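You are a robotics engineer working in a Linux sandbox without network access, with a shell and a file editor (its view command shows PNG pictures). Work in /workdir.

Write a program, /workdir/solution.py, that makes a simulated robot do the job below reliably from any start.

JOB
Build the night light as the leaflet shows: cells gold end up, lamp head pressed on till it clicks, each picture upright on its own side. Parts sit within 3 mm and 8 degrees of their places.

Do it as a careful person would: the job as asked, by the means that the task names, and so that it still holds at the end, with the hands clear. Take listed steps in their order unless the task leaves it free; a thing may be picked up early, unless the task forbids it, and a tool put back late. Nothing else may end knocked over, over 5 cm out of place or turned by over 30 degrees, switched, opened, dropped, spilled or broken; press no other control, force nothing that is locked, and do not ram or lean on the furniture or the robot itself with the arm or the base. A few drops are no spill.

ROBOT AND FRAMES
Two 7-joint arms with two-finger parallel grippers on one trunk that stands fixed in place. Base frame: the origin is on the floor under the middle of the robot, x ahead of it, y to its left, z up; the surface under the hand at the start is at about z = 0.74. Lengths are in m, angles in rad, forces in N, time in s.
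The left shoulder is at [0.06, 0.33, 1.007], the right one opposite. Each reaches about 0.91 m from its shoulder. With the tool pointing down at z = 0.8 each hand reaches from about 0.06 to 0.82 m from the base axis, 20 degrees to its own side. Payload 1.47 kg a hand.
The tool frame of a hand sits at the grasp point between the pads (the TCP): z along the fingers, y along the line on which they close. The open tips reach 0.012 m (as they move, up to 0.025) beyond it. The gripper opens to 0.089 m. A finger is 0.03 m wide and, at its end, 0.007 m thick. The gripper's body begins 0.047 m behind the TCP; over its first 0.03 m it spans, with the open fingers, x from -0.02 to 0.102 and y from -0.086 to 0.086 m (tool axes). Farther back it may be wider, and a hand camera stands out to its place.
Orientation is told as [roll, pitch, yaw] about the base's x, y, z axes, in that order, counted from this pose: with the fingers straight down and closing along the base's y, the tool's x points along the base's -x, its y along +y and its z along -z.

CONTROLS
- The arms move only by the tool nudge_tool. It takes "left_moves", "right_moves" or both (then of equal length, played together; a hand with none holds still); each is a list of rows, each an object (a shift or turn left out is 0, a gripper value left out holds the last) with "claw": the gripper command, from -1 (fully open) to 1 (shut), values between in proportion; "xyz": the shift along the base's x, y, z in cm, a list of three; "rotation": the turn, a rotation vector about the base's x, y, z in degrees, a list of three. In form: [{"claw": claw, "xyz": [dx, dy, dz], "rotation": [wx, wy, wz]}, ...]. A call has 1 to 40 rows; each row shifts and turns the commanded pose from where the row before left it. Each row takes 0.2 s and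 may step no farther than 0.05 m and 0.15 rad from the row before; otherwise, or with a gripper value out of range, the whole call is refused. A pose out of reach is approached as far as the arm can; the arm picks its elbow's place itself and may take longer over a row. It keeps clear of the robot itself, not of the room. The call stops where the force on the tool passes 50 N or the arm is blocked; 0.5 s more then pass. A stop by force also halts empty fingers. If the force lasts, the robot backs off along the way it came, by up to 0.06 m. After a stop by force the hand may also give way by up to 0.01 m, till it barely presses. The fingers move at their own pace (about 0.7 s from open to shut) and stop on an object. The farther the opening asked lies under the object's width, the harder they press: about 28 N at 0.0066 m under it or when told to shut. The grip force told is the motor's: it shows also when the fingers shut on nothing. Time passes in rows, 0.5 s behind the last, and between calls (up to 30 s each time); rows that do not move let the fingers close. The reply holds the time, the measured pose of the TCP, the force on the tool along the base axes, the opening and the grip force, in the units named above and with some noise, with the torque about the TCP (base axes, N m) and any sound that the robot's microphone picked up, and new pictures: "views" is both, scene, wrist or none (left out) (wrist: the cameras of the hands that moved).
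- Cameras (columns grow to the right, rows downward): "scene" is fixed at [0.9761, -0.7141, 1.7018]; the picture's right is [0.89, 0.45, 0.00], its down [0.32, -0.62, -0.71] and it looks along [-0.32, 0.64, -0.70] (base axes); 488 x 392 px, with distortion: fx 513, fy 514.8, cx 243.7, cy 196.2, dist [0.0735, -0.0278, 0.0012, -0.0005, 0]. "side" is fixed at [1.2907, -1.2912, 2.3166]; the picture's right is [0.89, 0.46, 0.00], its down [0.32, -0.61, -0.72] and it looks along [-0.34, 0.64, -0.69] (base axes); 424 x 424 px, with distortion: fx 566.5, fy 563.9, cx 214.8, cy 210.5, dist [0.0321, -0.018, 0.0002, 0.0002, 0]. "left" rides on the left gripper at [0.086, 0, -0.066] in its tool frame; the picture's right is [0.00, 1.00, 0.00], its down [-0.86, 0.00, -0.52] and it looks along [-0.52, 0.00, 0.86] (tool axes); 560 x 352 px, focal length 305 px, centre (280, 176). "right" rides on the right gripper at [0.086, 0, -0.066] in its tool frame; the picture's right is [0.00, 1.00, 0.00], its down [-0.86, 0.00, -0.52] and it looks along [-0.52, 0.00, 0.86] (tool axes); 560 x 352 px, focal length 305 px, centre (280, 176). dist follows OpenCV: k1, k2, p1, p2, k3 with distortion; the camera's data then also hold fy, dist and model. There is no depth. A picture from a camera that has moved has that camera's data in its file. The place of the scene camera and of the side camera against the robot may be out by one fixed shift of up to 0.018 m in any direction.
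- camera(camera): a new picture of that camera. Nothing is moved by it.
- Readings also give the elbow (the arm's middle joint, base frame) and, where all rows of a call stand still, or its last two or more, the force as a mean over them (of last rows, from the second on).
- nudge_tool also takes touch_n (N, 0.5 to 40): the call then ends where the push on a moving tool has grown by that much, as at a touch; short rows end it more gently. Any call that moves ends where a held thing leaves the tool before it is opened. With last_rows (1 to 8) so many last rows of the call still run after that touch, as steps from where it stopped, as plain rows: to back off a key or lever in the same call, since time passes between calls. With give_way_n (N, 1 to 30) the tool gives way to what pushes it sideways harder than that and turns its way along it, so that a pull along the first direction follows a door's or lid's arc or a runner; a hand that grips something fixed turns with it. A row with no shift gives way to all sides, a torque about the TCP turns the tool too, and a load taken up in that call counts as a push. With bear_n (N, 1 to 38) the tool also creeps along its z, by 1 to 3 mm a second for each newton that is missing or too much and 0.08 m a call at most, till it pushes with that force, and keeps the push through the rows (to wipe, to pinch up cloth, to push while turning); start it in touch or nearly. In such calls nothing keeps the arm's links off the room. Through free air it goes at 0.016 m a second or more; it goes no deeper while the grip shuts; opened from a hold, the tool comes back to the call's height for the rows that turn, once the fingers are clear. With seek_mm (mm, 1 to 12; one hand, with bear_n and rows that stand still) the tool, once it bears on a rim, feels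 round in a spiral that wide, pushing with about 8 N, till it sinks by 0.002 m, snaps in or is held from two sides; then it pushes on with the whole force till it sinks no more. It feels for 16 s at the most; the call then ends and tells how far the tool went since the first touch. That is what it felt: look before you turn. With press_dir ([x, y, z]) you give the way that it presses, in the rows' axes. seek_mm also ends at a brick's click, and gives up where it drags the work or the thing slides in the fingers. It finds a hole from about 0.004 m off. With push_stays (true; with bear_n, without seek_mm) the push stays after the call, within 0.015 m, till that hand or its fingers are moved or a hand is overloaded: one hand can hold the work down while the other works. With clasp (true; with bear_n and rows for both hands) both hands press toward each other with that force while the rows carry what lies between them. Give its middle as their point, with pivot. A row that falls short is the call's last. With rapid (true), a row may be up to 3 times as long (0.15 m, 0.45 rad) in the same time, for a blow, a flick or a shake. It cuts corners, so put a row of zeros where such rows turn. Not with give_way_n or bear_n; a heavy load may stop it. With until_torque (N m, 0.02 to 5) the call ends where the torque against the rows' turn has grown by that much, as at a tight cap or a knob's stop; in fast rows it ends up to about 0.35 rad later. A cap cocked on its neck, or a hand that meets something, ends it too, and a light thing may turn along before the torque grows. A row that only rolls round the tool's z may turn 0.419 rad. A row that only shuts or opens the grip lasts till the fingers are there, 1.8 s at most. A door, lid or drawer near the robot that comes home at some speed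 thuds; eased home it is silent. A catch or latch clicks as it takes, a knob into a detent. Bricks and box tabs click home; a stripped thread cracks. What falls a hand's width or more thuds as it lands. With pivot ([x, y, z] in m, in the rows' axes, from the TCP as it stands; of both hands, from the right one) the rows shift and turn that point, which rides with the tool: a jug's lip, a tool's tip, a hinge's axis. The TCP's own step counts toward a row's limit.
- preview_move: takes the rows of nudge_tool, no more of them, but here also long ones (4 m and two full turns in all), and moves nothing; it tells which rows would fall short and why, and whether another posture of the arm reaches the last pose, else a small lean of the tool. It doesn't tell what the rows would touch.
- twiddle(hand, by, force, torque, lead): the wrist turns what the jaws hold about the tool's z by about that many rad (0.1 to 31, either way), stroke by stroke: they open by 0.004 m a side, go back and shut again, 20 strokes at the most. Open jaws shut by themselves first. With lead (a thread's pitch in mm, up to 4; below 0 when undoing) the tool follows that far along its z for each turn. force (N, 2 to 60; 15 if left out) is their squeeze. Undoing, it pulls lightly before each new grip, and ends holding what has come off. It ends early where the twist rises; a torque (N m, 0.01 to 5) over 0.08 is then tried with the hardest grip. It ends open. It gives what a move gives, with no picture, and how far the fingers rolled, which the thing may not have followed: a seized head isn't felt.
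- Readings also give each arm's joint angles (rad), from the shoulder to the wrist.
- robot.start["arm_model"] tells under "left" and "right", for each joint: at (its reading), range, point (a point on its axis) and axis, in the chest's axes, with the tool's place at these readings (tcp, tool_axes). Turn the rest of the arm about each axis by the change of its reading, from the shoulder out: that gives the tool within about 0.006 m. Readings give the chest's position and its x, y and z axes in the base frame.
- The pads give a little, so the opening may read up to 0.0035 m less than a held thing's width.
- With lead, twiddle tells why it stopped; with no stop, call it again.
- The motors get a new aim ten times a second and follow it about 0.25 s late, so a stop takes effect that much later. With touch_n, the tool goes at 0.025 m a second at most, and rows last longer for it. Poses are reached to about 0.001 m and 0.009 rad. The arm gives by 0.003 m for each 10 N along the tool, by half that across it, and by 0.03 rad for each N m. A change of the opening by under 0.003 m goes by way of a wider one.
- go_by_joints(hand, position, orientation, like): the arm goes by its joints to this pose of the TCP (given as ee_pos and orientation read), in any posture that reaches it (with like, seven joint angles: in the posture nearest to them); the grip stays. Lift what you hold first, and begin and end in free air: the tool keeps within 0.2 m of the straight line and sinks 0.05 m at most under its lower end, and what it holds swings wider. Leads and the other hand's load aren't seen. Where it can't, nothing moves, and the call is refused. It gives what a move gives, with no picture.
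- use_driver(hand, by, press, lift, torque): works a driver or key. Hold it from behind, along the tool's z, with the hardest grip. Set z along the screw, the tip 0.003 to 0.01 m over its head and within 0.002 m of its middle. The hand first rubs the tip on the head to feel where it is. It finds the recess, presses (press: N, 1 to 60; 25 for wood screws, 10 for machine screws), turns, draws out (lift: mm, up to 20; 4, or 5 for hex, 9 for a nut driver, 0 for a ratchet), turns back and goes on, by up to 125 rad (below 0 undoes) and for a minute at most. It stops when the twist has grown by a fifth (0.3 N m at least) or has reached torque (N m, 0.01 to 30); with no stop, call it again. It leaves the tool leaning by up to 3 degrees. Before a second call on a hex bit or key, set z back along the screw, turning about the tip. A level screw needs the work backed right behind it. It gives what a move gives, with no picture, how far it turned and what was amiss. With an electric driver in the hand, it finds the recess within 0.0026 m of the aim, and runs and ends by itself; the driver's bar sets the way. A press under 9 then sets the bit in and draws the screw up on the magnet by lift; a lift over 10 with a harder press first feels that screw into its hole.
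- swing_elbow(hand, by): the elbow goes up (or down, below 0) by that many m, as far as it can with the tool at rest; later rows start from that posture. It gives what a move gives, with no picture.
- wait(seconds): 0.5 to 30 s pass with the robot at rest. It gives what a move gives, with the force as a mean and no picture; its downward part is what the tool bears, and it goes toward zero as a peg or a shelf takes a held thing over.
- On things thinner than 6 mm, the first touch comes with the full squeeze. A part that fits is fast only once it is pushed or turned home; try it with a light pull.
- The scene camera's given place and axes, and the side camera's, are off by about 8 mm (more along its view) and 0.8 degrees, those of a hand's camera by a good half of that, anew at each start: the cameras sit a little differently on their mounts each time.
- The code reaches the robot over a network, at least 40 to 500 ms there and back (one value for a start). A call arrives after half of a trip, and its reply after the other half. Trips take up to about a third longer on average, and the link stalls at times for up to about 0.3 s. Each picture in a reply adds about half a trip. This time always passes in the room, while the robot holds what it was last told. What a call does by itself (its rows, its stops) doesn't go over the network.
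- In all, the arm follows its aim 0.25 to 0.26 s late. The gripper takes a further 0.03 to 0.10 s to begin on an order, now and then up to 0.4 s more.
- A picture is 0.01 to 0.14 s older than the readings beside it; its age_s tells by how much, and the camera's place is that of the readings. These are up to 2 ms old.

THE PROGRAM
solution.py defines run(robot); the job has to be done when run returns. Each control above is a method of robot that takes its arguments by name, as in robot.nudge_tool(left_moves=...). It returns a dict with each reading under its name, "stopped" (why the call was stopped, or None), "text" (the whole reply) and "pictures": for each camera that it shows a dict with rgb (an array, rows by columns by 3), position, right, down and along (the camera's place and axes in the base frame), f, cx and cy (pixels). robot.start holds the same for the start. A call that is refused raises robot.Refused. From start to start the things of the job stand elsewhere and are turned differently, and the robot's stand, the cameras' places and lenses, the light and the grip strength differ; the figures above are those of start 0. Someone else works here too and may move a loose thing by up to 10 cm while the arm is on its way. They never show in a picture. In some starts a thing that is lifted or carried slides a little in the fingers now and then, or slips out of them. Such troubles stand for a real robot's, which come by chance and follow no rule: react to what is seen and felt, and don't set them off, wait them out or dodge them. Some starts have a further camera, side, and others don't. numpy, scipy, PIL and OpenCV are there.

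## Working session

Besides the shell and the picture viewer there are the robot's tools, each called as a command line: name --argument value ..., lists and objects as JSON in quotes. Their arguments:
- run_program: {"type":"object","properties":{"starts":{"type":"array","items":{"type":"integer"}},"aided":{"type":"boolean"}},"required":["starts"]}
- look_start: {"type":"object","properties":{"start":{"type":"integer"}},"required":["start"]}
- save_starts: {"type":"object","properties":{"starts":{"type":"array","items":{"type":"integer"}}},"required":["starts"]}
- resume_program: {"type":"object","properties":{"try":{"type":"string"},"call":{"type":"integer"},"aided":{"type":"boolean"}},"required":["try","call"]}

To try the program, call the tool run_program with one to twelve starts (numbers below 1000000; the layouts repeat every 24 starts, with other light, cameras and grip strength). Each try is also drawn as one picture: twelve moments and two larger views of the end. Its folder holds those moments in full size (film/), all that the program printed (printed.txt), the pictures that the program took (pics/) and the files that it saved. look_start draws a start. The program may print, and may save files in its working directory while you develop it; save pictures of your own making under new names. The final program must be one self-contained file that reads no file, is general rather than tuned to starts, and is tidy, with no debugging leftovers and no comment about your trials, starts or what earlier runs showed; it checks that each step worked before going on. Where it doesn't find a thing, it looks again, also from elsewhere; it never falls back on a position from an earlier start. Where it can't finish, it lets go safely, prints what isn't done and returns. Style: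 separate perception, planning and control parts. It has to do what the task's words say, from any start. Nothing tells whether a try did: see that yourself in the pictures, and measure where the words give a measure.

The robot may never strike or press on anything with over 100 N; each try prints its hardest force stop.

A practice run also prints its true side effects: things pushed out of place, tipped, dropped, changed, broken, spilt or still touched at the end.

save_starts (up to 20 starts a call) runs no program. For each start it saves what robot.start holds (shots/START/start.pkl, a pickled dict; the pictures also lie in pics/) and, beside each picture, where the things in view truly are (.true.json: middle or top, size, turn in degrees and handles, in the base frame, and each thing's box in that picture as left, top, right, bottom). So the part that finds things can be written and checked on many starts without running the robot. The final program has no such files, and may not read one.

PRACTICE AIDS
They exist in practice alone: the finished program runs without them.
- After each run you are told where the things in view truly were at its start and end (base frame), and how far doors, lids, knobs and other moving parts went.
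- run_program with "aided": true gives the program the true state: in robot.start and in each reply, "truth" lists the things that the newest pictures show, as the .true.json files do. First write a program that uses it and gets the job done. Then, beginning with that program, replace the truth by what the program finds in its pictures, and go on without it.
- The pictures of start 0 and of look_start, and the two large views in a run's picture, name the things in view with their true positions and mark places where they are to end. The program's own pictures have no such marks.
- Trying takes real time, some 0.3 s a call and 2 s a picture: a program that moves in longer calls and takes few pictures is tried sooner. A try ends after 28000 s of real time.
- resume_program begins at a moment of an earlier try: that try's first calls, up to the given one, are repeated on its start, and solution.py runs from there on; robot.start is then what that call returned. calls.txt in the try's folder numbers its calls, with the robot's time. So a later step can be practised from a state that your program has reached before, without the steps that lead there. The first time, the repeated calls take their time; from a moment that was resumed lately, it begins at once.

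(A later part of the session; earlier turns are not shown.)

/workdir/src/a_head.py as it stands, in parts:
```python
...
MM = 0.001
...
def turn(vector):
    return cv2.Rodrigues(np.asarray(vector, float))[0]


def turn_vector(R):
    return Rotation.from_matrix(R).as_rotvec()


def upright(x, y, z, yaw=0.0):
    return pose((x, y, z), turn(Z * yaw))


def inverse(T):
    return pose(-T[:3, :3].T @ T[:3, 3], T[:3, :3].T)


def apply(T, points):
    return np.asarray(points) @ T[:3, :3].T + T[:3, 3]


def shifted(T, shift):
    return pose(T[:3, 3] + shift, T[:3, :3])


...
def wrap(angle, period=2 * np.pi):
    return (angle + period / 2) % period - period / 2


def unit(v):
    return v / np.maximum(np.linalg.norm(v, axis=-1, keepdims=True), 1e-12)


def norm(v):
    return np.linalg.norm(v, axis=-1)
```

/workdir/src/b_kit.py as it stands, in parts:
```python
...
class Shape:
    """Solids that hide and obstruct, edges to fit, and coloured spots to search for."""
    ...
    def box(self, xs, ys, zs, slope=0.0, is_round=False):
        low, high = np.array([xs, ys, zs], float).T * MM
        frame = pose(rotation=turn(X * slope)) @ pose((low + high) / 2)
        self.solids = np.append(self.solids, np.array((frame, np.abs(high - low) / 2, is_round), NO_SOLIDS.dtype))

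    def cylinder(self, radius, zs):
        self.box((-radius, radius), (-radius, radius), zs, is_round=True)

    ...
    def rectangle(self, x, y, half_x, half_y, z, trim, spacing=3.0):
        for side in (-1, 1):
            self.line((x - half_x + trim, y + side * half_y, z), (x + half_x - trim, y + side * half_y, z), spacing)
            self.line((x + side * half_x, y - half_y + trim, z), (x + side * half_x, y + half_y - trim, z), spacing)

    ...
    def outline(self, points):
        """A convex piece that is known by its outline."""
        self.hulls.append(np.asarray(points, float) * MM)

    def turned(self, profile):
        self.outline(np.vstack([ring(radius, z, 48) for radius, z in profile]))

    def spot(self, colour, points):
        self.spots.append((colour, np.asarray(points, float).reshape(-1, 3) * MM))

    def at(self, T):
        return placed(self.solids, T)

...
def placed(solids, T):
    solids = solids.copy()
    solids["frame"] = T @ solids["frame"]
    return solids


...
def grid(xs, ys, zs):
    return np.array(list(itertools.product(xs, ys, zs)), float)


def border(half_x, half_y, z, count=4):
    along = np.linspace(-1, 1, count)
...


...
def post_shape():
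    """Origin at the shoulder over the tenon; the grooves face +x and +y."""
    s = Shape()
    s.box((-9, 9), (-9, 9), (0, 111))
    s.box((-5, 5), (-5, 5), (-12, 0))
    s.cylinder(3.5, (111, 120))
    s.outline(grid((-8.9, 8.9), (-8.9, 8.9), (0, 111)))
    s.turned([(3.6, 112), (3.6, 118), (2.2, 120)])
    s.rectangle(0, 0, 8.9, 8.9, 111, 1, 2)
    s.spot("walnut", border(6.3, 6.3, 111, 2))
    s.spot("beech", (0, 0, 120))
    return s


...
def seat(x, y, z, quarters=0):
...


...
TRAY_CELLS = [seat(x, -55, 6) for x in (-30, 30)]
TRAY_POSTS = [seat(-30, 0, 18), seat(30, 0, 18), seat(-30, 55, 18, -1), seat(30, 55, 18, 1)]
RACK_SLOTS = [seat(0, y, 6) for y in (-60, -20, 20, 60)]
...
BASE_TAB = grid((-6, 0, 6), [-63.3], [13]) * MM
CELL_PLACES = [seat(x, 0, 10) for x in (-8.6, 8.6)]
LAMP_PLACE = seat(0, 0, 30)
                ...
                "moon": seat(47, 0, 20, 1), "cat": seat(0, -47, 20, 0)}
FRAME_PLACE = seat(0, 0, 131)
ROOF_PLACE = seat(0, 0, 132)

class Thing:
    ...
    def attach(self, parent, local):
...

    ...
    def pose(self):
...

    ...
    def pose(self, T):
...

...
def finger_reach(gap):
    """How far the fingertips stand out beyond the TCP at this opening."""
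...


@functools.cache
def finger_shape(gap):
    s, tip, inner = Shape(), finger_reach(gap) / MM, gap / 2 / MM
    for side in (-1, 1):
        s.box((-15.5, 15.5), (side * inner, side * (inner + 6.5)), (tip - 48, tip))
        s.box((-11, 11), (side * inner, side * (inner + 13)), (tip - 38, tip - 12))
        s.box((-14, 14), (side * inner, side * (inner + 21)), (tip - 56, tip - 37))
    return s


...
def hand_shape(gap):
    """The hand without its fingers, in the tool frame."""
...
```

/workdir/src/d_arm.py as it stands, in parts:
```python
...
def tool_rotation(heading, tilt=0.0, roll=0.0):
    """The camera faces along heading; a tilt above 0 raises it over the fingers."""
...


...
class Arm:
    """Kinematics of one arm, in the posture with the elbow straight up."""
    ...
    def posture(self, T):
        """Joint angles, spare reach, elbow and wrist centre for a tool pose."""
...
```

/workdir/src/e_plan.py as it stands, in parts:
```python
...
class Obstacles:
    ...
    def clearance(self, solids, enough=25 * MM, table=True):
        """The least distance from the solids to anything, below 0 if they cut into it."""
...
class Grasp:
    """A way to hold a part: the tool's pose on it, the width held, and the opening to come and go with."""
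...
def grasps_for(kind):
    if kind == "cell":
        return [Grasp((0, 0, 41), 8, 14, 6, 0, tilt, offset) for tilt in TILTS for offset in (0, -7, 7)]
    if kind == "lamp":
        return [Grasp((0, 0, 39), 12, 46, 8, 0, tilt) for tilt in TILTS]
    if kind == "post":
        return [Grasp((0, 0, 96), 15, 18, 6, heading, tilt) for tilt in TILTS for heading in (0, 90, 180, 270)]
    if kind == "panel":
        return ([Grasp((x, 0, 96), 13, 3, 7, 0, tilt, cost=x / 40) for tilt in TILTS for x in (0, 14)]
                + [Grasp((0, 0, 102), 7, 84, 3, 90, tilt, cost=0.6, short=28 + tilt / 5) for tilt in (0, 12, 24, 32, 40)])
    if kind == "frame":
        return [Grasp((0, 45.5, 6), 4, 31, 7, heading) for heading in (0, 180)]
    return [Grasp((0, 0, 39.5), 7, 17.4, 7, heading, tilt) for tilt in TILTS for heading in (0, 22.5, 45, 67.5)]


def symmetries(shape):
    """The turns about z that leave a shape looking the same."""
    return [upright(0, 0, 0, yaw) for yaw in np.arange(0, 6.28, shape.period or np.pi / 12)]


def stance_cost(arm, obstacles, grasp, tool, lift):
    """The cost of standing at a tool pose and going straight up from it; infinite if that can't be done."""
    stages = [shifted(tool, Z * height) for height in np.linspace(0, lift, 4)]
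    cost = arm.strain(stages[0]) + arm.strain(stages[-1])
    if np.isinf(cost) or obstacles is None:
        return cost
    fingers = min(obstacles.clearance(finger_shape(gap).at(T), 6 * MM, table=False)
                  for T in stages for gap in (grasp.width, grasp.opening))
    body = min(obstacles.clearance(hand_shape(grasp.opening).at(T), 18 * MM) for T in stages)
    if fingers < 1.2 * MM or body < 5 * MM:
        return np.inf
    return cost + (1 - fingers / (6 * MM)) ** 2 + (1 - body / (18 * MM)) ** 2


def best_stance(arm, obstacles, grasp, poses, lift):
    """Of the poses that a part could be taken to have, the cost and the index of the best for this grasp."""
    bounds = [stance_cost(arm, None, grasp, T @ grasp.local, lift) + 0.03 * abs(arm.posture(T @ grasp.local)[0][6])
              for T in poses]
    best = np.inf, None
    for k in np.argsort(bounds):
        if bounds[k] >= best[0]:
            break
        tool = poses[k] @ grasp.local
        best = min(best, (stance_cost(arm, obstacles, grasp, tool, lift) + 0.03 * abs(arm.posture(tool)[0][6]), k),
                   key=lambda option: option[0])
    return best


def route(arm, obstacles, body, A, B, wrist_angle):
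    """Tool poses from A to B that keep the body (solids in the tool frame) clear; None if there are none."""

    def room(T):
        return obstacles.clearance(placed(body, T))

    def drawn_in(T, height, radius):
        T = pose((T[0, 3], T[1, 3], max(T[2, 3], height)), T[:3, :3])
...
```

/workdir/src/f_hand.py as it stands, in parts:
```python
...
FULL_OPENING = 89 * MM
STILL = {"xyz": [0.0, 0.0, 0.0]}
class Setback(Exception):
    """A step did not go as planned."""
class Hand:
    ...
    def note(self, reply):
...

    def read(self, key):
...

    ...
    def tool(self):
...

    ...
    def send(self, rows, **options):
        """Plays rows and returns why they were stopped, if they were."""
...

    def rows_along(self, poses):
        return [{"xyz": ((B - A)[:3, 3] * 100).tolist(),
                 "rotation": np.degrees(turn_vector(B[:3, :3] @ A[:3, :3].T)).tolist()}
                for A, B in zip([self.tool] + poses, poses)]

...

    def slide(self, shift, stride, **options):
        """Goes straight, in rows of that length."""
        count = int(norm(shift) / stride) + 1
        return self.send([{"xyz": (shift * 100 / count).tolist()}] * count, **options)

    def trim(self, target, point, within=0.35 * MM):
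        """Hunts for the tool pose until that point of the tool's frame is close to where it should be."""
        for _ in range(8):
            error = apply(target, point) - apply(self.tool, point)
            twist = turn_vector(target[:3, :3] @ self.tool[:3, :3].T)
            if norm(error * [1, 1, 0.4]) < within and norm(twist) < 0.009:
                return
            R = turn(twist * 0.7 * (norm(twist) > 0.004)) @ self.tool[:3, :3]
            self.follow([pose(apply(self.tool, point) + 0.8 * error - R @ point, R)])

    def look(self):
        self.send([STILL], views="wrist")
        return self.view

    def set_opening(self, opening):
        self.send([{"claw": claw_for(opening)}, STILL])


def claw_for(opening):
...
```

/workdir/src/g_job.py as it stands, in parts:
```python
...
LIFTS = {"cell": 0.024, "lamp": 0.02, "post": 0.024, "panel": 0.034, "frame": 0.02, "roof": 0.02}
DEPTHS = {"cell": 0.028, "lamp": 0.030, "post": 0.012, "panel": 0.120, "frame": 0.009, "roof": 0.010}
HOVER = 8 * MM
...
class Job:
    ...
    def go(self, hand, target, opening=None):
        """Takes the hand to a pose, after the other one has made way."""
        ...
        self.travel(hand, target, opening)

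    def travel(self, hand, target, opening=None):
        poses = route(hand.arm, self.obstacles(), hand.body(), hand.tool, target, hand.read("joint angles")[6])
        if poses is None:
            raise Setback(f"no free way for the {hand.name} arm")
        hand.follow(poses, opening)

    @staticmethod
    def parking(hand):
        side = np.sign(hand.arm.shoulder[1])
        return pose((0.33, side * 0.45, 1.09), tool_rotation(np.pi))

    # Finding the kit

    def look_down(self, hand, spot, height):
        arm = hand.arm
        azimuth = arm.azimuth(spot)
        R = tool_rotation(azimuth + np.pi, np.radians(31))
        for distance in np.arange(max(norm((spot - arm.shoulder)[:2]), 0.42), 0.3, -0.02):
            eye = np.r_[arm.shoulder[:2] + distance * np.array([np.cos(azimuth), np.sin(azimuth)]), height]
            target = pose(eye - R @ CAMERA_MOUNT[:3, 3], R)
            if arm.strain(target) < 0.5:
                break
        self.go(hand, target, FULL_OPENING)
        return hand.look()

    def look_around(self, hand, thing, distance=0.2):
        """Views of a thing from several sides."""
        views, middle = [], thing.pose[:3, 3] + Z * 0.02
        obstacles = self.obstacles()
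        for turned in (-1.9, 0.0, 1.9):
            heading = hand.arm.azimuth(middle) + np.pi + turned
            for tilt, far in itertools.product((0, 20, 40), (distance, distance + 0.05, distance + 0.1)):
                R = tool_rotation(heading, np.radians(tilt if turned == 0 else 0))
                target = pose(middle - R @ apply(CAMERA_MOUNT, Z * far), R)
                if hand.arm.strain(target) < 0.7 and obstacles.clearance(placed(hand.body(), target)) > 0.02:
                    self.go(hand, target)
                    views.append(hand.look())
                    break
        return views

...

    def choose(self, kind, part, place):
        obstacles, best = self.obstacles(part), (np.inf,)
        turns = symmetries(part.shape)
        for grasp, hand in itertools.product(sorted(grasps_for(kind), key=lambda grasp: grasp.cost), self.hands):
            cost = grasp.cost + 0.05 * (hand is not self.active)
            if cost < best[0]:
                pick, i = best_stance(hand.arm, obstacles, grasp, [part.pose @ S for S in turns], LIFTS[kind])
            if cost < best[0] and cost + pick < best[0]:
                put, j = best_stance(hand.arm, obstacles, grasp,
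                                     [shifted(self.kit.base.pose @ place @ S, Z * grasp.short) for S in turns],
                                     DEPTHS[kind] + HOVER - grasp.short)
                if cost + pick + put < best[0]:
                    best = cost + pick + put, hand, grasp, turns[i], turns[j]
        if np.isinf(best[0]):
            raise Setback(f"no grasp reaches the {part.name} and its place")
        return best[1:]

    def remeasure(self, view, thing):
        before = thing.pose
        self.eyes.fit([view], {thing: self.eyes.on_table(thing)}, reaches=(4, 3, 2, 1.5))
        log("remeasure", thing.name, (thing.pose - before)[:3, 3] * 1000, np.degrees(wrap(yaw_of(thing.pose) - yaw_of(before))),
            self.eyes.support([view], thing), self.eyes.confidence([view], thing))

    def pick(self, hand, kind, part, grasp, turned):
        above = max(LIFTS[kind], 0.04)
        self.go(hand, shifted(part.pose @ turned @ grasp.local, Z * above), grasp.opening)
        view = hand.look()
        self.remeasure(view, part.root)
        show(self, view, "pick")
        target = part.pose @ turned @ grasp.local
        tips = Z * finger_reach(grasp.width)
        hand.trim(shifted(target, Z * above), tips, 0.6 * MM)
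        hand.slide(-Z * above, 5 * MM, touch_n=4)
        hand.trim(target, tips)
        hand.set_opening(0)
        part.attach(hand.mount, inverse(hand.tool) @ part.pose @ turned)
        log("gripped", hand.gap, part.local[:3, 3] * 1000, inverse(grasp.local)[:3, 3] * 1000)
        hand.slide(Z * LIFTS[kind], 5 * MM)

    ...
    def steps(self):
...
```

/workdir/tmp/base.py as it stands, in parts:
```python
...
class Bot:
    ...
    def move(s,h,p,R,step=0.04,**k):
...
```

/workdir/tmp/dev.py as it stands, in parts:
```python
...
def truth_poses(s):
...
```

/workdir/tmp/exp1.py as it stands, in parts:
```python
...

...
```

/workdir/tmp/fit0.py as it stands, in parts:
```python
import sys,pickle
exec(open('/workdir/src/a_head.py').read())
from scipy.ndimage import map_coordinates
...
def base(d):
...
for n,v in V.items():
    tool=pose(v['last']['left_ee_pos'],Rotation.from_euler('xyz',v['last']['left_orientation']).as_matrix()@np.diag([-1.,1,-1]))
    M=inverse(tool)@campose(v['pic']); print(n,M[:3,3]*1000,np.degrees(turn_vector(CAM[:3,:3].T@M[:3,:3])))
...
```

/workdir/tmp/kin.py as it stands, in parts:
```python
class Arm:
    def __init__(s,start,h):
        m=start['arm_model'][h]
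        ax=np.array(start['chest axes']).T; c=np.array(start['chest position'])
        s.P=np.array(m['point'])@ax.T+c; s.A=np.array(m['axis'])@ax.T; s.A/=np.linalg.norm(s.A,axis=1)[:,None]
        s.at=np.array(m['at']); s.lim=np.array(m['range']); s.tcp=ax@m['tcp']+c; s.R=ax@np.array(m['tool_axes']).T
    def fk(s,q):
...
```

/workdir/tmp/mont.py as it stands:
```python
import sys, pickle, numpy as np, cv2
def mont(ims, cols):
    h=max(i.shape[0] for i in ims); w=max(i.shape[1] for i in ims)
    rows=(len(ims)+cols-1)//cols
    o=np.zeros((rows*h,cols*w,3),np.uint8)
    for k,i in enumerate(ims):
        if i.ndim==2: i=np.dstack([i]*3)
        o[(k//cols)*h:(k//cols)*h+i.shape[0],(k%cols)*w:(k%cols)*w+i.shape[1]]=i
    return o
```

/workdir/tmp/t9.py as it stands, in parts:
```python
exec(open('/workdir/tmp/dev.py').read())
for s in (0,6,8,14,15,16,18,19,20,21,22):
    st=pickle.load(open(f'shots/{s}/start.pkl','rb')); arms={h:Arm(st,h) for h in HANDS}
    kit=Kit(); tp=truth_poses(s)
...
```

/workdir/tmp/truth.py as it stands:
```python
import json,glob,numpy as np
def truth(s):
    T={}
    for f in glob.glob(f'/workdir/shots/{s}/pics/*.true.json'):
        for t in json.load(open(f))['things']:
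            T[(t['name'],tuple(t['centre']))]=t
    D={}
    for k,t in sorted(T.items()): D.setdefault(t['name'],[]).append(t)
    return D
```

View /workdir/tmp/m.png

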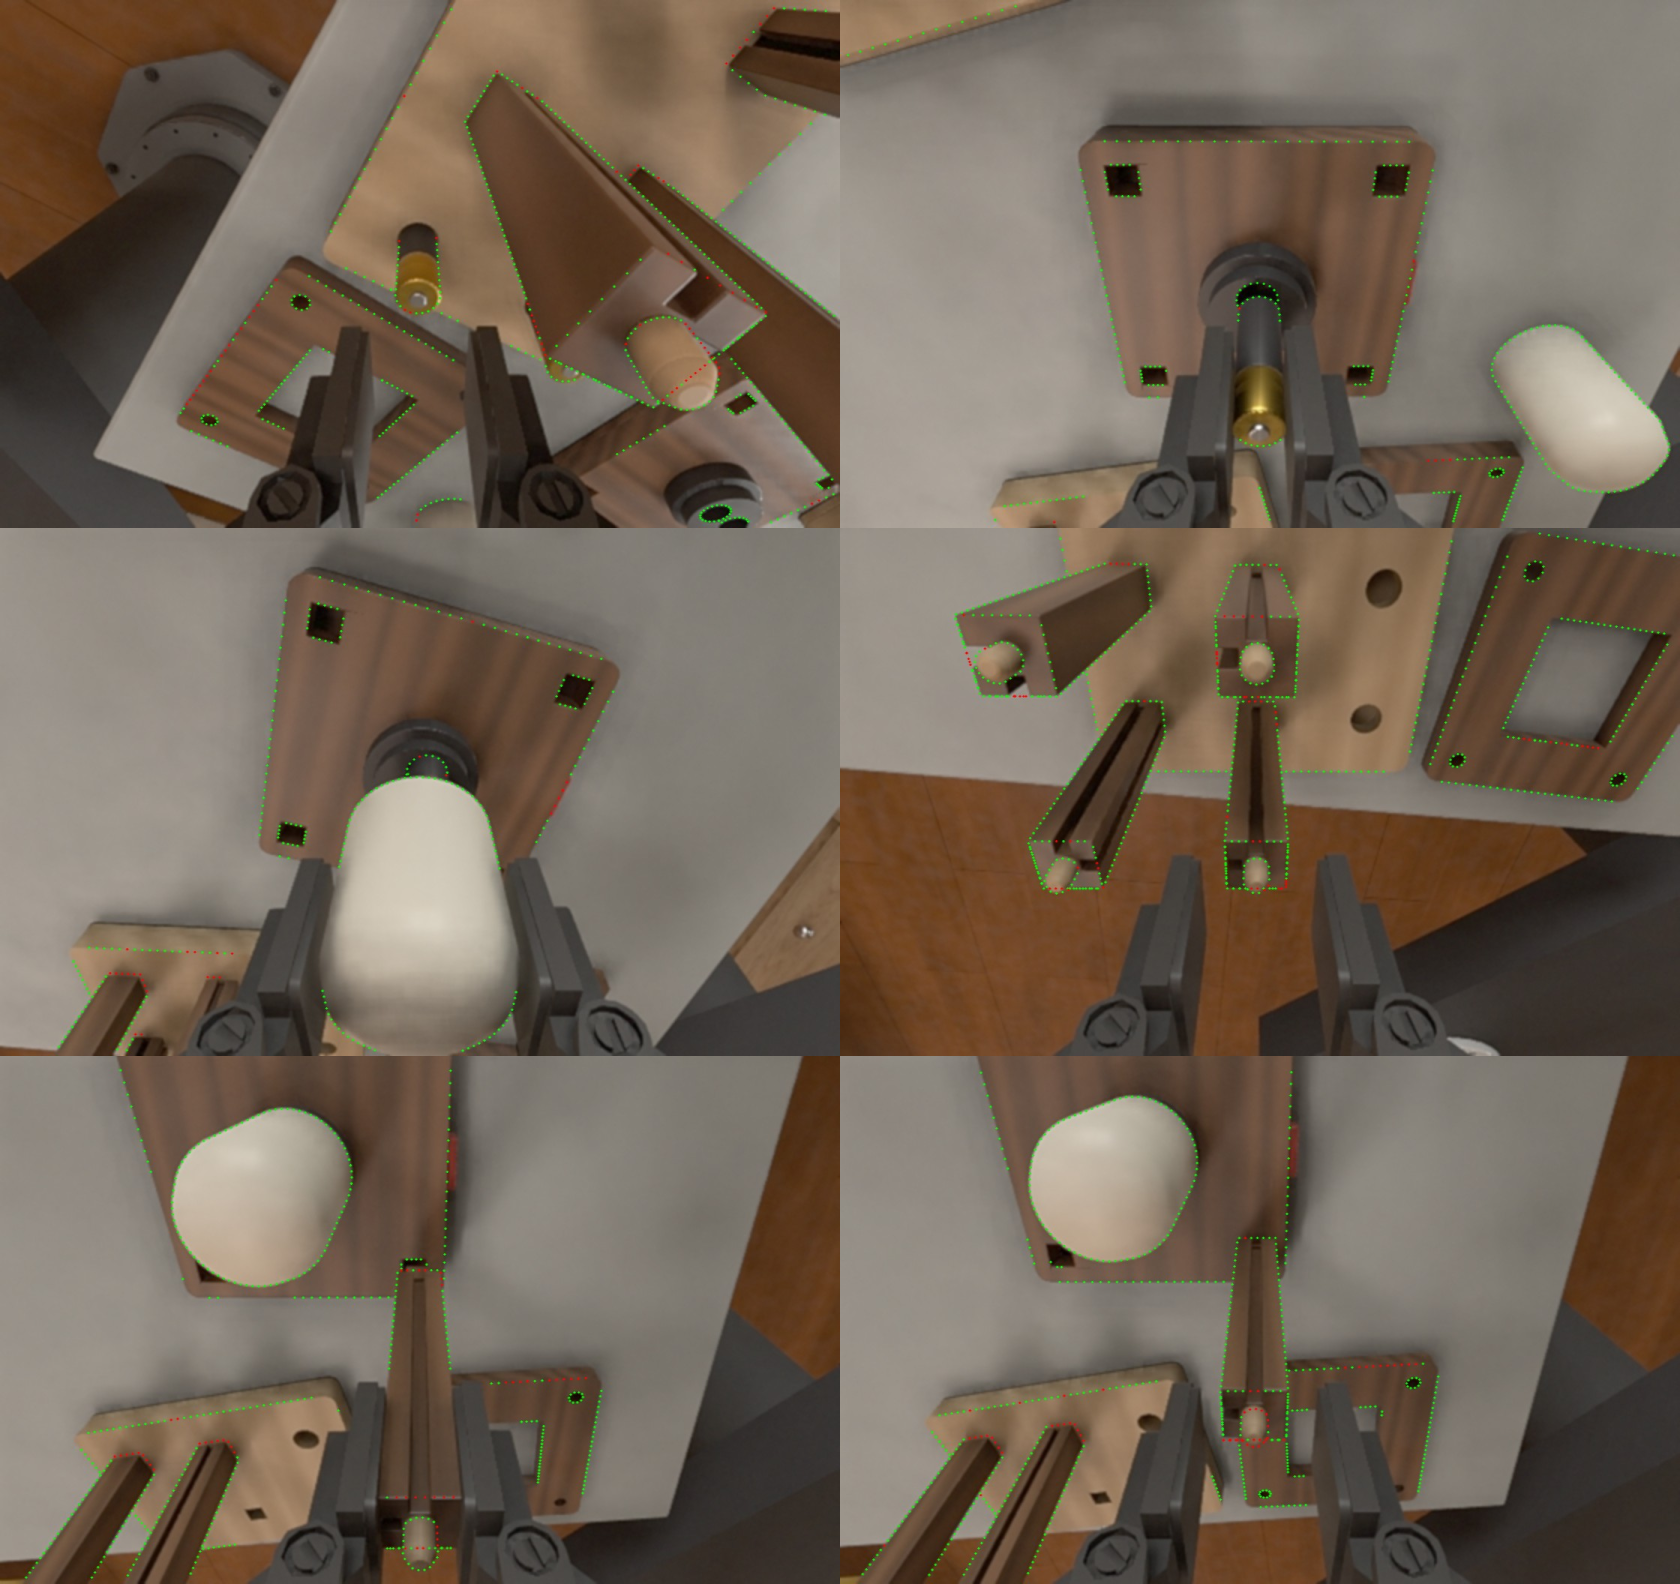

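```bash
cd /workdir && cat >> tmp/dev.py <<'E'
def replies(d):
    f=open(f'/workdir/runs/{d}/replies.pkl','rb'); R=[]
    while True:
        try: R.append(pickle.load(f))
        except EOFError: return R
E
python3 - <<'E'
exec(open('/workdir/tmp/dev.py').read())
R=replies('009_start2')
for r in R[154][1]['left_moves']: print(np.round(r['xyz'],2),np.round(r.get('rotation',0),1))
print([l for l in R[154][2]['text'].split('\n') if not l.startswith(('right','chest'))])
arm=Arm(R[0][2],'left')
print(arm.limits)
for i in (1,4,6,8,20,22,24,26,43,60,67,86,96,108,122,140,153,154):
    r=R[i][2]; ro,t,h=r['left_orientation']
    print(i,r['t'],np.array(r['left_joint angles']),arm.posture(pose(r['left_ee_pos'],tool_rotation(h,t,ro)))[0],r['left_elbow'])
E
cat runs/009_start2/calls.txt | sed -n 20,30p | cut -c1-150; nproc; uptime
```

```text
[0.   0.   3.26] [-0.  0.  0.]
[0.   0.   3.26] [0. 0. 0.]
[0.   0.   3.26] [0. 0. 0.]
[ 0.42 -2.19  0.  ] [ 0.  -0.   7.2]
[ 0.42 -2.19  0.  ] [ 0.  -0.   7.2]
[ 0.42 -2.19  0.  ] [ 0.  -0.   7.2]
[ 0.42 -2.19  0.  ] [ 0.  -0.   7.2]
[ 0.42 -2.19  0.  ] [ 0.  -0.   7.2]
[ 0.42 -2.19  0.  ] [ 0.  -0.   7.2]
[ 0.42 -2.19  0.  ] [ 0.  -0.   7.2]
[ 0.42 -2.19  0.  ] [ 0.  -0.   7.2]
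[ 0.42 -2.19  0.  ] [ 0.  -0.   7.2]
[ 0.42 -2.19  0.  ] [ 0.  -0.   7.2]
[ 0.42 -2.19  0.  ] [0.  0.  7.2]
[ 0.   -0.   -3.33] [0. 0. 0.]
[ 0.    0.   -3.33] [0. 0. 0.]
[ 0.    0.   -3.33] [0. 0. 0.]
[0. 0. 0.] 0
['t: 399.3', 'left_ee_pos: [0.5449, -0.0535, 0.9856]', 'left_orientation: [0.007, 0.002, -2.451]', 'left_ft_force: [-0.2, 0.4, -0.1]', 'left_ft_torque: [0.0, 0.01, -0.01]', 'left_finger_gap: 0.0182', 'left_gripper_force: 23.3', 'left_joint angles: [3.063, -1.086, -1.574, 1.218, -1.114, 1.724, 1.866]', 'left_elbow: [0.3213, 0.3005, 1.1437]', 'left hand out of reach, approached as far as the arm can: row 15 (row 15: joint 1 at its end (1 is at the shoulder); short by 0.033 m and 0.0 rad)', "left joints allow a turn about the tool's z of: [4.887, -1.222]"]
[[-3.054  3.054]
 [-2.025  2.059]
 [-3.054  3.054]
 [-0.052  3.159]
 [-3.054  3.054]
 [-1.658  3.107]
 [-3.054  3.054]]
1 1.1 [ 1.44  -0.539 -0.812  1.997 -0.382  1.539 -2.424] [ 0.352 -0.325  0.     2.014 -0.     1.453 -2.79 ] [0.0828, 0.4534, 1.2767]
4 15.5 [ 0.419 -0.757 -0.155  2.585 -0.182  0.77   0.141] [ 0.231 -0.75   0.     2.589  0.005  0.759 -0.004] [-0.0852, 0.4061, 1.2562]
6 19.1 [ 0.424 -0.209 -0.262  2.175 -0.105  0.634  0.073] [ 0.147 -0.202  0.     2.175 -0.01   0.63   0.006] [0.0557, 0.352, 1.3039]
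8 23.7 [ 0.204 -0.698 -0.417  2.229 -0.257  1.567 -0.117] [-0.427 -0.618  0.     2.24   0.005  1.52  -0.422] [-0.0848, 0.3839, 1.2607]
20 67.1 [ 0.803  0.492 -0.239  1.693  0.138  0.97  -1.969] [ 0.602  0.48   0.     1.695  0.003  0.967 -1.883] [0.1946, 0.2076, 1.2418]
22 72.9 [ 1.021  0.627 -0.576  1.569  0.374  1.065 -0.222] [0.573 0.548 0.    1.581 0.    1.02  0.005] [0.1917, 0.1684, 1.2184]
24 78.7 [ 1.286  0.702 -0.939  1.669  0.623  1.101  1.489] [ 0.549  0.477  0.     1.702 -0.002  0.965  1.874] [0.1613, 0.1384, 1.2119]
26 101.2 [ 2.189  0.253 -1.777  2.491  0.37   0.74   1.529] [ 0.404 -0.057  0.     2.504 -0.002  0.696  1.809] [0.0676, 0.2494, 1.2945]
43 132.0 [ 2.869 -0.831 -2.04   1.71  -0.817  1.134  0.464] [ 0.58   0.481  0.     1.763 -0.003  0.9   -0.031] [0.2953, 0.3505, 1.1874]
60 191.4 [ 2.217 -0.815 -1.637  2.218 -0.955  1.103 -0.361] [ 0.442  0.112  0.     2.293 -0.005  0.735 -1.033] [0.2283, 0.4729, 1.2052]
67 205.6 [ 2.937 -0.92  -2.035  1.573 -0.866  1.203  0.194] [ 0.584  0.564  0.     1.627  0.001  0.948 -0.296] [0.314, 0.3342, 1.1649]
86 255.8 [ 2.834 -0.77  -1.868  2.039 -0.887  1.04   0.628] [ 0.818  0.287  0.     2.103 -0.003  0.748  0.032] [0.2811, 0.3448, 1.2058]
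96 274.1 [ 2.871 -0.881 -1.991  1.628 -0.852  1.211  0.449] [ 0.57   0.502  0.     1.684 -0.     0.955 -0.051] [0.3022, 0.3488, 1.1783]
108 300.8 [ 1.756 -0.754 -1.333  2.318 -0.801  1.185  0.19 ] [ 0.256 -0.129  0.     2.377 -0.     0.893 -0.429] [0.1428, 0.5102, 1.2304]
122 325.0 [ 2.697 -0.745 -1.824  1.881 -0.792  1.171  0.276] [ 0.634  0.278  0.     1.936  0.001  0.924 -0.252] [0.2708, 0.3727, 1.2122]
140 373.9 [ 2.068 -0.679 -1.566  2.108 -0.745  1.169  0.164] [ 0.308  0.059  0.     2.159  0.003  0.932 -0.385] [0.1938, 0.4639, 1.2356]
153 395.0 [ 2.079 -0.672 -1.6    2.143 -0.768  1.117  0.18 ] [ 0.313  0.073  0.     2.194 -0.003  0.875 -0.375] [0.1932, 0.4652, 1.2346]
154 399.3 [ 3.063 -1.086 -1.574  1.218 -1.114  1.724  1.866] [ 0.669  0.511  0.     1.296 -0.001  1.327  1.36 ] [0.3213, 0.3005, 1.1437]
20 67.1 s nudge_tool
21 68.4 s nudge_tool
22 72.9 s nudge_tool
23 74.2 s nudge_tool
24 78.7 s nudge_tool
25 79.9 s nudge_tool
26 101.2 s nudge_tool
27 102.5 s nudge_tool
28 104.6 s nudge_tool
29 106.0 s nudge_tool
30 107.5 s nudge_tool
2
 00:05:23 up  1:20,  0 users,  load average: 0.20, 0.10, 0.24
```

```bash
cd /workdir
cat > src/d_arm.py <<'E'

# ----------------------------------------------------------------------------
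# Planning: what the arms can reach
# ----------------------------------------------------------------------------

FINGERS_DOWN = np.diag([-1.0, 1.0, -1.0])


def tool_rotation(heading, tilt=0.0, roll=0.0):
    """The camera faces along heading; a tilt above 0 raises it over the fingers."""
    return Rotation.from_euler("xyz", [roll, tilt, heading]).as_matrix() @ FINGERS_DOWN


def tool_angles(T):
    """Roll, tilt and heading of a tool pose."""
    return Rotation.from_matrix(T[:3, :3] @ FINGERS_DOWN).as_euler("xyz")


def straight(A, B, stride=0.04, twist=0.12):
    """Poses on the straight way from A to B, without A."""
    shift, angle = (B - A)[:3, 3], turn_vector(B[:3, :3] @ A[:3, :3].T)
    count = int(max(norm(shift) / stride, norm(angle) / twist)) + 1
    return [pose(A[:3, 3] + share * shift, turn(share * angle) @ A[:3, :3]) for share in np.arange(1, count + 1) / count]


class Arm:
    """Kinematics of one arm. Postures have the elbow straight up; methods take one pose or a stack of them."""

    def __init__(self, start, hand):
        model = start["arm_model"][hand]
        chest = pose(start["chest position"], np.array(start["chest axes"]).T)
        undo, self.points, self.axes = chest, [], []
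        for angle, point, axis in zip(model["at"], model["point"], unit(np.array(model["axis"]))):
            self.points.append(apply(undo, point))
            self.axes.append(undo[:3, :3] @ axis)
            undo = undo @ about(point, -angle * axis)
        self.home = undo @ pose(model["tcp"], np.array(model["tool_axes"]).T)
        self.shoulder, elbow, wrist = self.points[1::2]
        self.upper, self.fore, self.flange = elbow - self.shoulder, wrist - elbow, self.home[:3, 3] - wrist
        self.sense = np.sign(self.axes[0][2])
        self.limits = np.array(model["range"]).T

    def azimuth(self, point):
        return np.arctan2(point[1] - self.shoulder[1], point[0] - self.shoulder[0])

    def tool_at(self, joints):
        turns = [about(point, angle * axis) for point, axis, angle in zip(self.points, self.axes, joints)]
        return functools.reduce(np.matmul, turns) @ self.home

    def posture(self, T):
        """The joint angles for a tool pose, and the reach that is left."""
        a, b = norm(self.upper), norm(self.fore)
        axis = T[..., :3, 2]
        flange = T[..., :3, 3] - self.flange[2] * axis - self.shoulder
        forearm = unit(flange)
        for _ in range(6):
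            wrist = flange + self.flange[0] * unit(forearm - (forearm * axis).sum(-1, keepdims=True) * axis)
            span = np.clip(norm(wrist), abs(a - b) + 0.01, a + b - 1e-4)
            drop = np.arctan2(norm(wrist[..., :2]), wrist[..., 2])
            lean = drop - np.arccos((a * a + span * span - b * b) / (2 * a * span)) - np.arctan2(*self.upper[::2])
            pitch = drop + np.arccos((b * b + span * span - a * a) / (2 * b * span)) - np.arctan2(*self.fore[::2])
            out = unit(wrist * [1, 1, 0])
            forearm = out * np.sin(pitch)[..., None] + Z * np.cos(pitch)[..., None]
        side = np.cross(Z, out)
        W = np.stack([np.cross(side, forearm), side, forearm], -2) @ T[..., :3, :3] * [-1, -1, 1]
        joints = [self.sense * np.arctan2(out[..., 1], out[..., 0]), lean, 0 * lean, pitch - lean,
                  self.sense * np.arctan2(W[..., 1, 2], W[..., 0, 2]), np.arccos(np.clip(W[..., 2, 2], -1, 1)),
                  self.sense * np.arctan2(W[..., 2, 1], -W[..., 2, 0])]
        return np.stack(joints, -1), a + b - norm(wrist)

    def strain(self, T):
        """About 0 for an easy pose, more near a limit, infinite out of reach."""
        q, spare = self.posture(T)
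        inside = np.all((q > self.limits[0] + 0.14) & (q < self.limits[1] - 0.14), -1)
        possible = inside & (spare > 5 * MM) & (np.abs(q[..., 4]) < 1.7) & (q[..., 5] > 0.25)
        excess = [1 - spare / 0.03, np.abs(q[..., 6]) - 2.3, 2.5 * (0.55 - q[..., 5]), 2 * (q[..., 3] - 2.6)]
        return np.where(possible, sum(np.maximum(e, 0) ** 2 for e in excess) + 0.02 * np.abs(q[..., 6]), np.inf)
E
python3 - <<'E'
s=open('/workdir/src/a_head.py').read()
s=s.replace('''def inverse(T):''','''def about(point, vector):
    """The turn about an axis through that point."""
    R = turn(vector)
    return pose(point - R @ point, R)


def inverse(T):''')
s=s.replace('''    return pose(T[:3, 3] + shift, T[:3, :3])
''','''    T = T.copy()
    T[..., :3, 3] += shift
    return T
''')
open('/workdir/src/a_head.py','w').write(s)

s=open('/workdir/src/b_kit.py').read()
s=s.replace('''    s.box((-9, 9), (-9, 9), (0, 111))
    s.box((-5, 5), (-5, 5), (-12, 0))
    s.cylinder(3.5, (111, 120))
    s.outline(grid((-8.9, 8.9), (-8.9, 8.9), (0, 111)))
    s.turned([(3.6, 112), (3.6, 118), (2.2, 120)])
    s.rectangle(0, 0, 8.9, 8.9, 111, 1, 2)
    s.spot("walnut", border(6.3, 6.3, 111, 2))
    s.spot("beech", (0, 0, 120))
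''','''    s.box((-9, 9), (-9, 9), (0, 110))
    s.box((-5, 5), (-5, 5), (-13, 0))
    s.cylinder(3.5, (110, 119))
    s.outline(grid((-8.9, 8.9), (-8.9, 8.9), (0, 110)))
    s.turned([(3.6, 111), (3.6, 117), (2.2, 119)])
    s.rectangle(0, 0, 8.9, 8.9, 110, 1, 2)
    s.spot("walnut", border(6.3, 6.3, 110, 2))
    s.spot("beech", (0, 0, 119))
''')
s=s.replace("TRAY_POSTS = [seat(-30, 0, 18), seat(30, 0, 18), seat(-30, 55, 18, -1), seat(30, 55, 18, 1)]","TRAY_POSTS = [seat(-30, 0, 19), seat(30, 0, 19), seat(-30, 55, 19, -1), seat(30, 55, 19, 1)]")
s=s.replace("CELL_PLACES = [seat(x, 0, 10)","CELL_PLACES = [seat(x, 0, 20)").replace("seat(0, 0, 131)","seat(0, 0, 130)").replace("seat(0, 0, 132)","seat(0, 0, 131)")
s=s.replace('''def finger_shape(gap):
    s, tip, inner = Shape(), finger_reach(gap) / MM, gap / 2 / MM
    for side in (-1, 1):
        s.box((-15.5, 15.5), (side * inner, side * (inner + 6.5)), (tip - 48, tip))
        s.box((-11, 11), (side * inner, side * (inner + 13)), (tip - 38, tip - 12))
        s.box((-14, 14), (side * inner, side * (inner + 21)), (tip - 56, tip - 37))
''','''def finger_shape(gap, opening=None):
    """The fingers in the tool frame; with an opening, the room that they take from gap up to that."""
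    s, tip, inner, outer = Shape(), finger_reach(gap) / MM, gap / 2 / MM, (opening or gap) / 2 / MM
    for side in (-1, 1):
        s.box((-15.5, 15.5), (side * inner, side * (outer + 6.5)), (tip - 48, tip))
        s.box((-11, 11), (side * inner, side * (outer + 13)), (tip - 38, tip - 12))
        s.box((-14, 14), (side * inner, side * (outer + 21)), (tip - 56, tip - 37))
''')
open('/workdir/src/b_kit.py','w').write(s)

s=open('/workdir/src/e_plan.py').read()
a=s.index('def symmetries(')
s=s[:a]+'''def symmetries(shape):
    """The turns about z that leave a shape looking the same."""
    return np.array([upright(0, 0, 0, yaw) for yaw in np.arange(0, 6.28, shape.period or np.pi / 12)])


def crowding(obstacles, grasp, tool):
    """The cost of how near the hand comes to other things at a tool pose; infinite if it is too near."""
    fingers = obstacles.clearance(finger_shape(grasp.width, grasp.opening).at(tool), 5 * MM, table=False)
    body = obstacles.clearance(hand_shape(grasp.opening).at(tool), 18 * MM) if fingers > 1.2 * MM else 0
    return (1 - fingers / (5 * MM)) ** 2 + (1 - body / (18 * MM)) ** 2 if body > 5 * MM else np.inf


def best_stance(arm, obstacles, grasp, poses, lift, affordable):
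    """Of the poses that a part may have, the best for grasping it and going straight up: its cost and index."""
    tools = poses @ grasp.local
    strains = arm.strain(tools) + arm.strain(shifted(tools, Z * lift))
    best = np.inf, None
    for k in np.argsort(strains):
        if strains[k] >= min(best[0], affordable):
            break
        cost = strains[k] + crowding(obstacles, grasp, tools[k])
        if cost < best[0]:
            best = cost, k
    return best


def route(arm, obstacles, body, A, B, joints):
    """A way from A to B that keeps the body (solids in the tool frame) clear, or None.

    It goes straight up to a first pose, by the joints to a second, and straight down; those two are returned.
    """

    def room(T):
        return obstacles.clearance(placed(body, T))

    def raised(T, height):
        if height < T[2, 3] + 5 * MM:
            return T
        inward = unit((arm.shoulder - T[:3, 3]) * [1, 1, 0])
        options = np.array([shifted(T, Z * (height - T[2, 3]) + inward * step) for step in np.arange(0, 0.3, 0.01)])
        return options[np.argmax(arm.strain(options) < max(arm.strain(T), 0.8))]

    def is_free(T):
        margin = min([22 * MM] + [gap + 0.15 * norm((T - end)[:3, 3]) for gap, end in ends]) - 2 * MM
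        return room(T) >= margin

    ends = [(room(T), T) for T in (A, B)]
    for height in np.arange(min(A[2, 3], B[2, 3]), 1.25, 0.02):
        first, second = raised(A, height), raised(B, height)
        start, end = joints + wrap(arm.posture(first)[0] - arm.posture(A)[0]), arm.posture(second)[0]
        count = int(np.abs(end - start) @ (35, 35, 35, 25, 15, 15, 6)) + 2
        swing = (arm.tool_at(q) for q in np.linspace(start, end, count)[1:-1])
        reachable = all(T is origin or np.isfinite(arm.strain(T)) for T, origin in ((first, A), (second, B)))
        if reachable and all(map(is_free, itertools.chain(swing, straight(A, first, 0.02), straight(B, second, 0.02)))):
            return first, second
    return None
'''
s=s.replace("Grasp((0, 0, 41), 8, 14, 6,","Grasp((0, 0, 38), 10, 14, 6,").replace("Grasp((0, 0, 96), 15, 18","Grasp((0, 0, 95), 15, 18")
open('/workdir/src/e_plan.py','w').write(s)

s=open('/workdir/src/f_hand.py').read()
a=s.index('    def rows_along('); b=s.index('    def slide(')
s=s[:a]+'''    def move(self, target):
        """Goes straight to a tool pose."""
        poses = [self.tool] + straight(self.tool, target)
        rows = [{"xyz": ((B - A)[:3, 3] * 100).tolist(),
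                 "rotation": np.degrees(turn_vector(B[:3, :3] @ A[:3, :3].T)).tolist()} for A, B in zip(poses, poses[1:])]
        self.send(rows)
        self.check_arrival(target)

    def swing(self, target):
        """Goes to a tool pose by the joints, which also sets the elbow up again."""
        try:
            self.note(self.robot.go_by_joints(
                hand=self.name, position=(target[:3, 3] - self.bias - self.camera.offset).tolist(),
                orientation=tool_angles(target).tolist(), like=self.arm.posture(target)[0].tolist()))
        except self.robot.Refused as refusal:
            raise Setback(f"the {self.name} arm's move was refused: {refusal}")
        self.check_arrival(target)

    def check_arrival(self, target):
        if self.reply["stopped"] or norm((self.tool - target)[:3, 3]) > 10 * MM:
            raise Setback(f"the {self.name} arm fell short: {self.reply['stopped'] or 'out of reach'}")

'''+s[b:]
a=s.index('    def trim('); b=s.index('    def look(')
s=s[:a]+'''    def trim(self, target, point, within=0.7 * MM):
        """Corrects the tool's pose until that point of its frame is close to where it should be."""
        for gain in (1.0, 0.7, 0.6, 0.5):
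            error = apply(target, point) - apply(self.tool, point)
            twist = turn_vector(target[:3, :3] @ self.tool[:3, :3].T)
            if norm(error * [1, 1, 0.4]) < within and norm(twist) < 0.012:
                return
            R = turn(twist * gain * (norm(twist) > 0.006)) @ self.tool[:3, :3]
            self.move(pose(apply(self.tool, point) + gain * error - R @ point, R))

'''+s[b:]
s=s.replace('''self.send([{"claw": claw_for(opening)}, STILL])''','''if abs(self.gap - opening) > 1.5 * MM:
            self.send([{"claw": claw_for(opening)}])''')
open('/workdir/src/f_hand.py','w').write(s)

s=open('/workdir/src/g_job.py').read()
a=s.index('    def go('); b=s.index('    @staticmethod\n    def parking')
s=s[:a]+'''    def go(self, hand, target):
        """Takes the hand to a pose, after the other one has made way."""
        if self.active is not hand:
            for other in self.hands:
                if other is not hand:
                    self.travel(other, self.parking(other))
            self.active = hand
        self.travel(hand, target)

    def travel(self, hand, target):
        here = hand.tool
        way = route(hand.arm, self.obstacles(), hand.body(), here, target, hand.read("joint angles"))
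        if way is None:
            raise Setback(f"no free way for the {hand.name} arm")
        if way[0] is not here:
            hand.move(way[0])
        hand.swing(way[1])
        if way[1] is not target:
            hand.move(target)

'''+s[b:]
s=s.replace("        self.go(hand, target, FULL_OPENING)\n","        self.go(hand, target)\n")
a=s.index('    def choose('); b=s.index('    def remeasure(')
s=s[:a]+'''    def choose(self, kind, part, place):
        obstacles, best = self.obstacles(part), (np.inf,)
        turns = symmetries(part.shape)
        for grasp, hand in itertools.product(sorted(grasps_for(kind), key=lambda grasp: grasp.cost), self.hands):
            cost = grasp.cost + 0.08 * (hand is not self.active)
            pick, i = best_stance(hand.arm, obstacles, grasp, part.pose @ turns, LIFTS[kind], best[0] - cost)
            put, j = best_stance(hand.arm, obstacles, grasp, shifted(self.kit.base.pose @ place @ turns, Z * grasp.short),
                                 DEPTHS[kind] + HOVER - grasp.short, -1 if i is None else best[0] - cost - pick)
            if cost + pick + put < best[0]:
                best = cost + pick + put, hand, grasp, turns[i], turns[j]
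        if np.isinf(best[0]):
            raise Setback(f"no grasp reaches the {part.name} and its place")
        log("cost", best[0])
        return best[1:]

'''+s[b:]
s=s.replace('''        self.go(hand, shifted(part.pose @ turned @ grasp.local, Z * above), grasp.opening)
''','''        self.go(hand, shifted(part.pose @ turned @ grasp.local, Z * above))
        hand.set_opening(grasp.opening)
''').replace("tips, 0.6 * MM)","tips, 1.2 * MM)").replace("hand.trim(target, tips)","hand.trim(target, tips, 1.0 * MM)")
s=s.replace('"cell": 0.028, "lamp": 0.030, "post": 0.012, "panel": 0.120','"cell": 0.018, "lamp": 0.039, "post": 0.013, "panel": 0.119')
open('/workdir/src/g_job.py','w').write(s)
E
cat > tmp/t10.py <<'E'
exec(open('/workdir/tmp/dev.py').read())
exec(open('/workdir/src/g_job.py').read())
def log(*a): global LAST; LAST=a
R=replies('009_start2'); arm=Arm(R[0][2],'left')
print(arm.home, R[0][2]['arm_model']['left']['tool_axes'])
for i in (1,4,20,43,154):
    r=R[i][2]; ro,t,h=r['left_orientation']; T=pose(r['left_ee_pos'],tool_rotation(h,t,ro))
    print((arm.tool_at(r['left_joint angles'])-T)[:3].ravel().round(3), np.abs(arm.tool_at(arm.posture(T)[0])-T).max().round(4))
class Rb: pass
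for s in range(24):
    rb=Rb(); rb.start=pickle.load(open(f'shots/{s}/start.pkl','rb')); job=Job(rb); kit=job.kit
    for k,T in truth_poses(s).items(): getattr(kit,k).pose=T
    P=list(kit.panels.values()); kit.panels=dict(moon=P[0],star=P[1],cat=P[2],cloud=P[3])
    out=[];t0=time.time()
    for kind,t,place in job.steps():
        try: h,g,_,_=job.choose(kind,t,place); job.active=h; out.append(f"{h.name[0].upper()}{np.degrees(tool_angles(g.local)[1]):.0f}{'e' if g.short else ''}:{LAST[1]:.1f}")
        except Setback: out.append('XXXX')
        t.attach(kit.base,place)
    print(s,round(time.time()-t0,1),' '.join(out))
E
time python3 tmp/t10.py
```

```text
[[-1.     0.     0.    -0.041]
 [-0.    -1.    -0.     0.33 ]
 [ 0.    -0.     1.     1.889]
 [ 0.     0.     0.     1.   ]] [[-1.0, 0.0004, -0.0002], [0.0004, 1.0, 0.0002], [0.0002, 0.0002, -1.0]]
[ 0.     0.    -0.001 -0.     0.    -0.     0.001  0.     0.001  0.001  0.    -0.001] 0.0001
[ 0.     0.    -0.     0.    -0.    -0.     0.001 -0.    -0.    -0.    -0.     0.   ] 0.0002
[ 0.001 -0.001  0.002  0.001 -0.001 -0.001 -0.001 -0.    -0.001 -0.002  0.    -0.   ] 0.0001
[-0.    -0.     0.002  0.    -0.     0.    -0.001 -0.001  0.002 -0.001 -0.     0.   ] 0.0001
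[ 0.    -0.    -0.001  0.    -0.    -0.    -0.    -0.    -0.001 -0.    -0.    -0.   ] 0.0001
0 4.5 L-12:0.3 R0:0.6 R0:0.0 L0:0.1 L0:0.1 L0:0.0 L0:0.1 L24:0.6 R32e:1.6 R12:0.2 L24:1.1 L0:0.1 R0:0.1
1 4.1 L-12:0.3 R0:0.6 R0:0.0 L0:0.1 L0:0.1 L0:0.1 L0:0.1 R0:0.1 L12:0.2 R0:0.1 L12:0.2 R0:0.1 R0:0.0
2 3.6 L-12:0.3 L-12:0.6 L0:0.0 L0:0.0 L0:0.1 L0:0.1 L0:0.1 R12:0.2 L24:0.7 R0:0.1 R24:0.7 R0:0.0 R0:0.0
3 3.0 L-12:0.3 R0:0.6 R0:0.0 R0:0.0 R0:0.1 L0:0.1 L0:0.1 L24:0.6 L35:1.6 R0:0.2 L24:0.9 L0:0.1 R12:0.2
4 5.0 L-12:0.3 R0:0.6 R0:0.0 R0:0.0 R0:0.1 L0:0.1 L0:0.1 R0:0.1 L12:0.2 R0:0.1 L12:0.2 R0:0.1 R0:0.0
5 3.3 L-12:0.3 R0:0.6 R0:0.0 L0:0.1 L0:0.1 L0:0.1 L0:0.1 L12:0.2 L24:0.5 R0:0.1 L12:0.4 R0:0.1 R0:0.0
6 4.1 L-12:0.3 R0:0.6 R0:0.0 R0:0.1 R0:0.1 L0:0.1 L0:0.1 L24:0.6 R32e:1.9 R12:0.2 R24e:1.2 R0:0.0 R0:0.0
7 4.0 L-12:0.4 L0:0.6 L0:0.0 L0:0.0 L0:0.1 L0:0.0 L0:0.1 R0:0.1 R0:0.1 R0:0.1 R0:0.1 R0:0.0 R0:0.0
8 4.5 L-12:0.3 R0:0.6 R0:0.0 R0:0.0 R0:0.1 L0:0.1 L0:0.1 R12:0.4 R32e:1.5 R12:0.2 R24:0.9 R0:0.0 R0:0.0
9 4.3 L-12:0.3 R0:0.6 R0:0.1 R0:0.0 R0:0.1 L0:0.1 L0:0.1 R12:0.5 L24:0.8 R12:0.3 L24:0.9 L0:0.0 L0:0.0
10 3.4 R-12:0.4 R0:0.5 R0:0.0 L0:0.1 L0:0.1 L0:0.0 L0:0.1 L0:0.1 L12:0.1 L0:0.1 L12:0.2 R0:0.1 R0:0.0
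11 3.1 L-12:0.3 L0:0.5 L0:0.0 L0:0.0 L0:0.1 L12:0.2 L-12:0.7 R0:0.2 R12:0.4 R0:0.1 R0:0.1 R0:0.0 R0:0.0
12 3.2 L-12:0.4 L0:0.5 L0:0.0 L0:0.0 L0:0.1 L0:0.0 L0:0.1 R0:0.1 R0:0.1 R0:0.1 R0:0.1 R0:0.0 R0:0.0
13 4.9 L24:1.3 L0:1.0 L0:0.0 L-12:0.2 L0:0.1 L0:0.1 L0:0.1 L0:0.1 L0:0.0 L0:0.1 L0:0.0 L0:0.4 L0:0.0
14 5.1 L-12:0.3 R0:0.6 R0:0.0 L0:0.1 L0:0.1 L0:0.1 L0:0.1 L24:0.6 R32e:1.7 R12:0.2 R24e:1.2 R0:0.0 R12:0.1
15 4.8 L-12:0.3 L0:0.5 R0:0.1 R0:0.1 R0:0.2 L0:0.1 L12:0.2 R24:0.8 R32e:1.9 R12:0.2 R24e:1.1 R0:0.0 R0:0.0
16 3.8 L-12:0.3 R0:0.6 R0:0.0 R0:0.1 R0:0.1 L0:0.1 L0:0.1 R12:0.3 R24e:1.5 R0:0.1 R24:1.1 R0:0.0 R0:0.0
17 3.0 L-12:0.3 L0:0.5 L0:0.0 L0:0.1 L0:0.0 L-12:0.5 L-12:0.2 R12:0.4 R24e:1.1 R0:0.1 R24:0.7 R0:0.0 R0:0.1
18 4.3 L-12:0.3 R0:0.6 R0:0.0 L0:0.1 L0:0.1 L0:0.1 L0:0.1 L24:0.8 R24e:1.3 R0:0.1 R24e:1.3 R0:0.0 R0:0.0
19 4.7 L-12:0.3 R0:0.6 R0:0.0 R0:0.0 R0:0.1 R12:0.2 L0:0.2 R12e:1.0 XXXX R12:0.2 R24e:1.4 R0:0.0 R0:0.0
20 3.8 L-12:0.3 R0:0.5 R0:0.0 R0:0.0 R12:0.2 L24:0.7 L0:0.1 R12e:1.0 R32e:1.8 R12:0.2 R24e:1.2 R0:0.0 R0:0.0
21 3.8 L-12:0.3 R0:0.6 R0:0.0 R0:0.0 R0:0.1 R12:0.2 L0:0.2 R12e:0.9 R32e:1.9 R0:0.1 R24e:1.3 R0:0.0 R0:0.0
22 3.9 L-12:0.3 L0:0.5 L0:0.0 L0:0.1 L0:0.1 L0:0.1 L0:0.1 R12:0.8 R24e:1.1 R0:0.1 R12e:0.8 R0:0.0 R0:0.0
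23 3.3 L-12:0.4 L0:0.5 L0:0.0 L0:0.0 L0:0.1 L24:0.6 XXXX R12:0.3 R24:0.6 R0:0.1 R0:0.1 R0:0.1 R0:0.0
real	1m37.830s
user	1m37.318s
sys	0m0.295s
```

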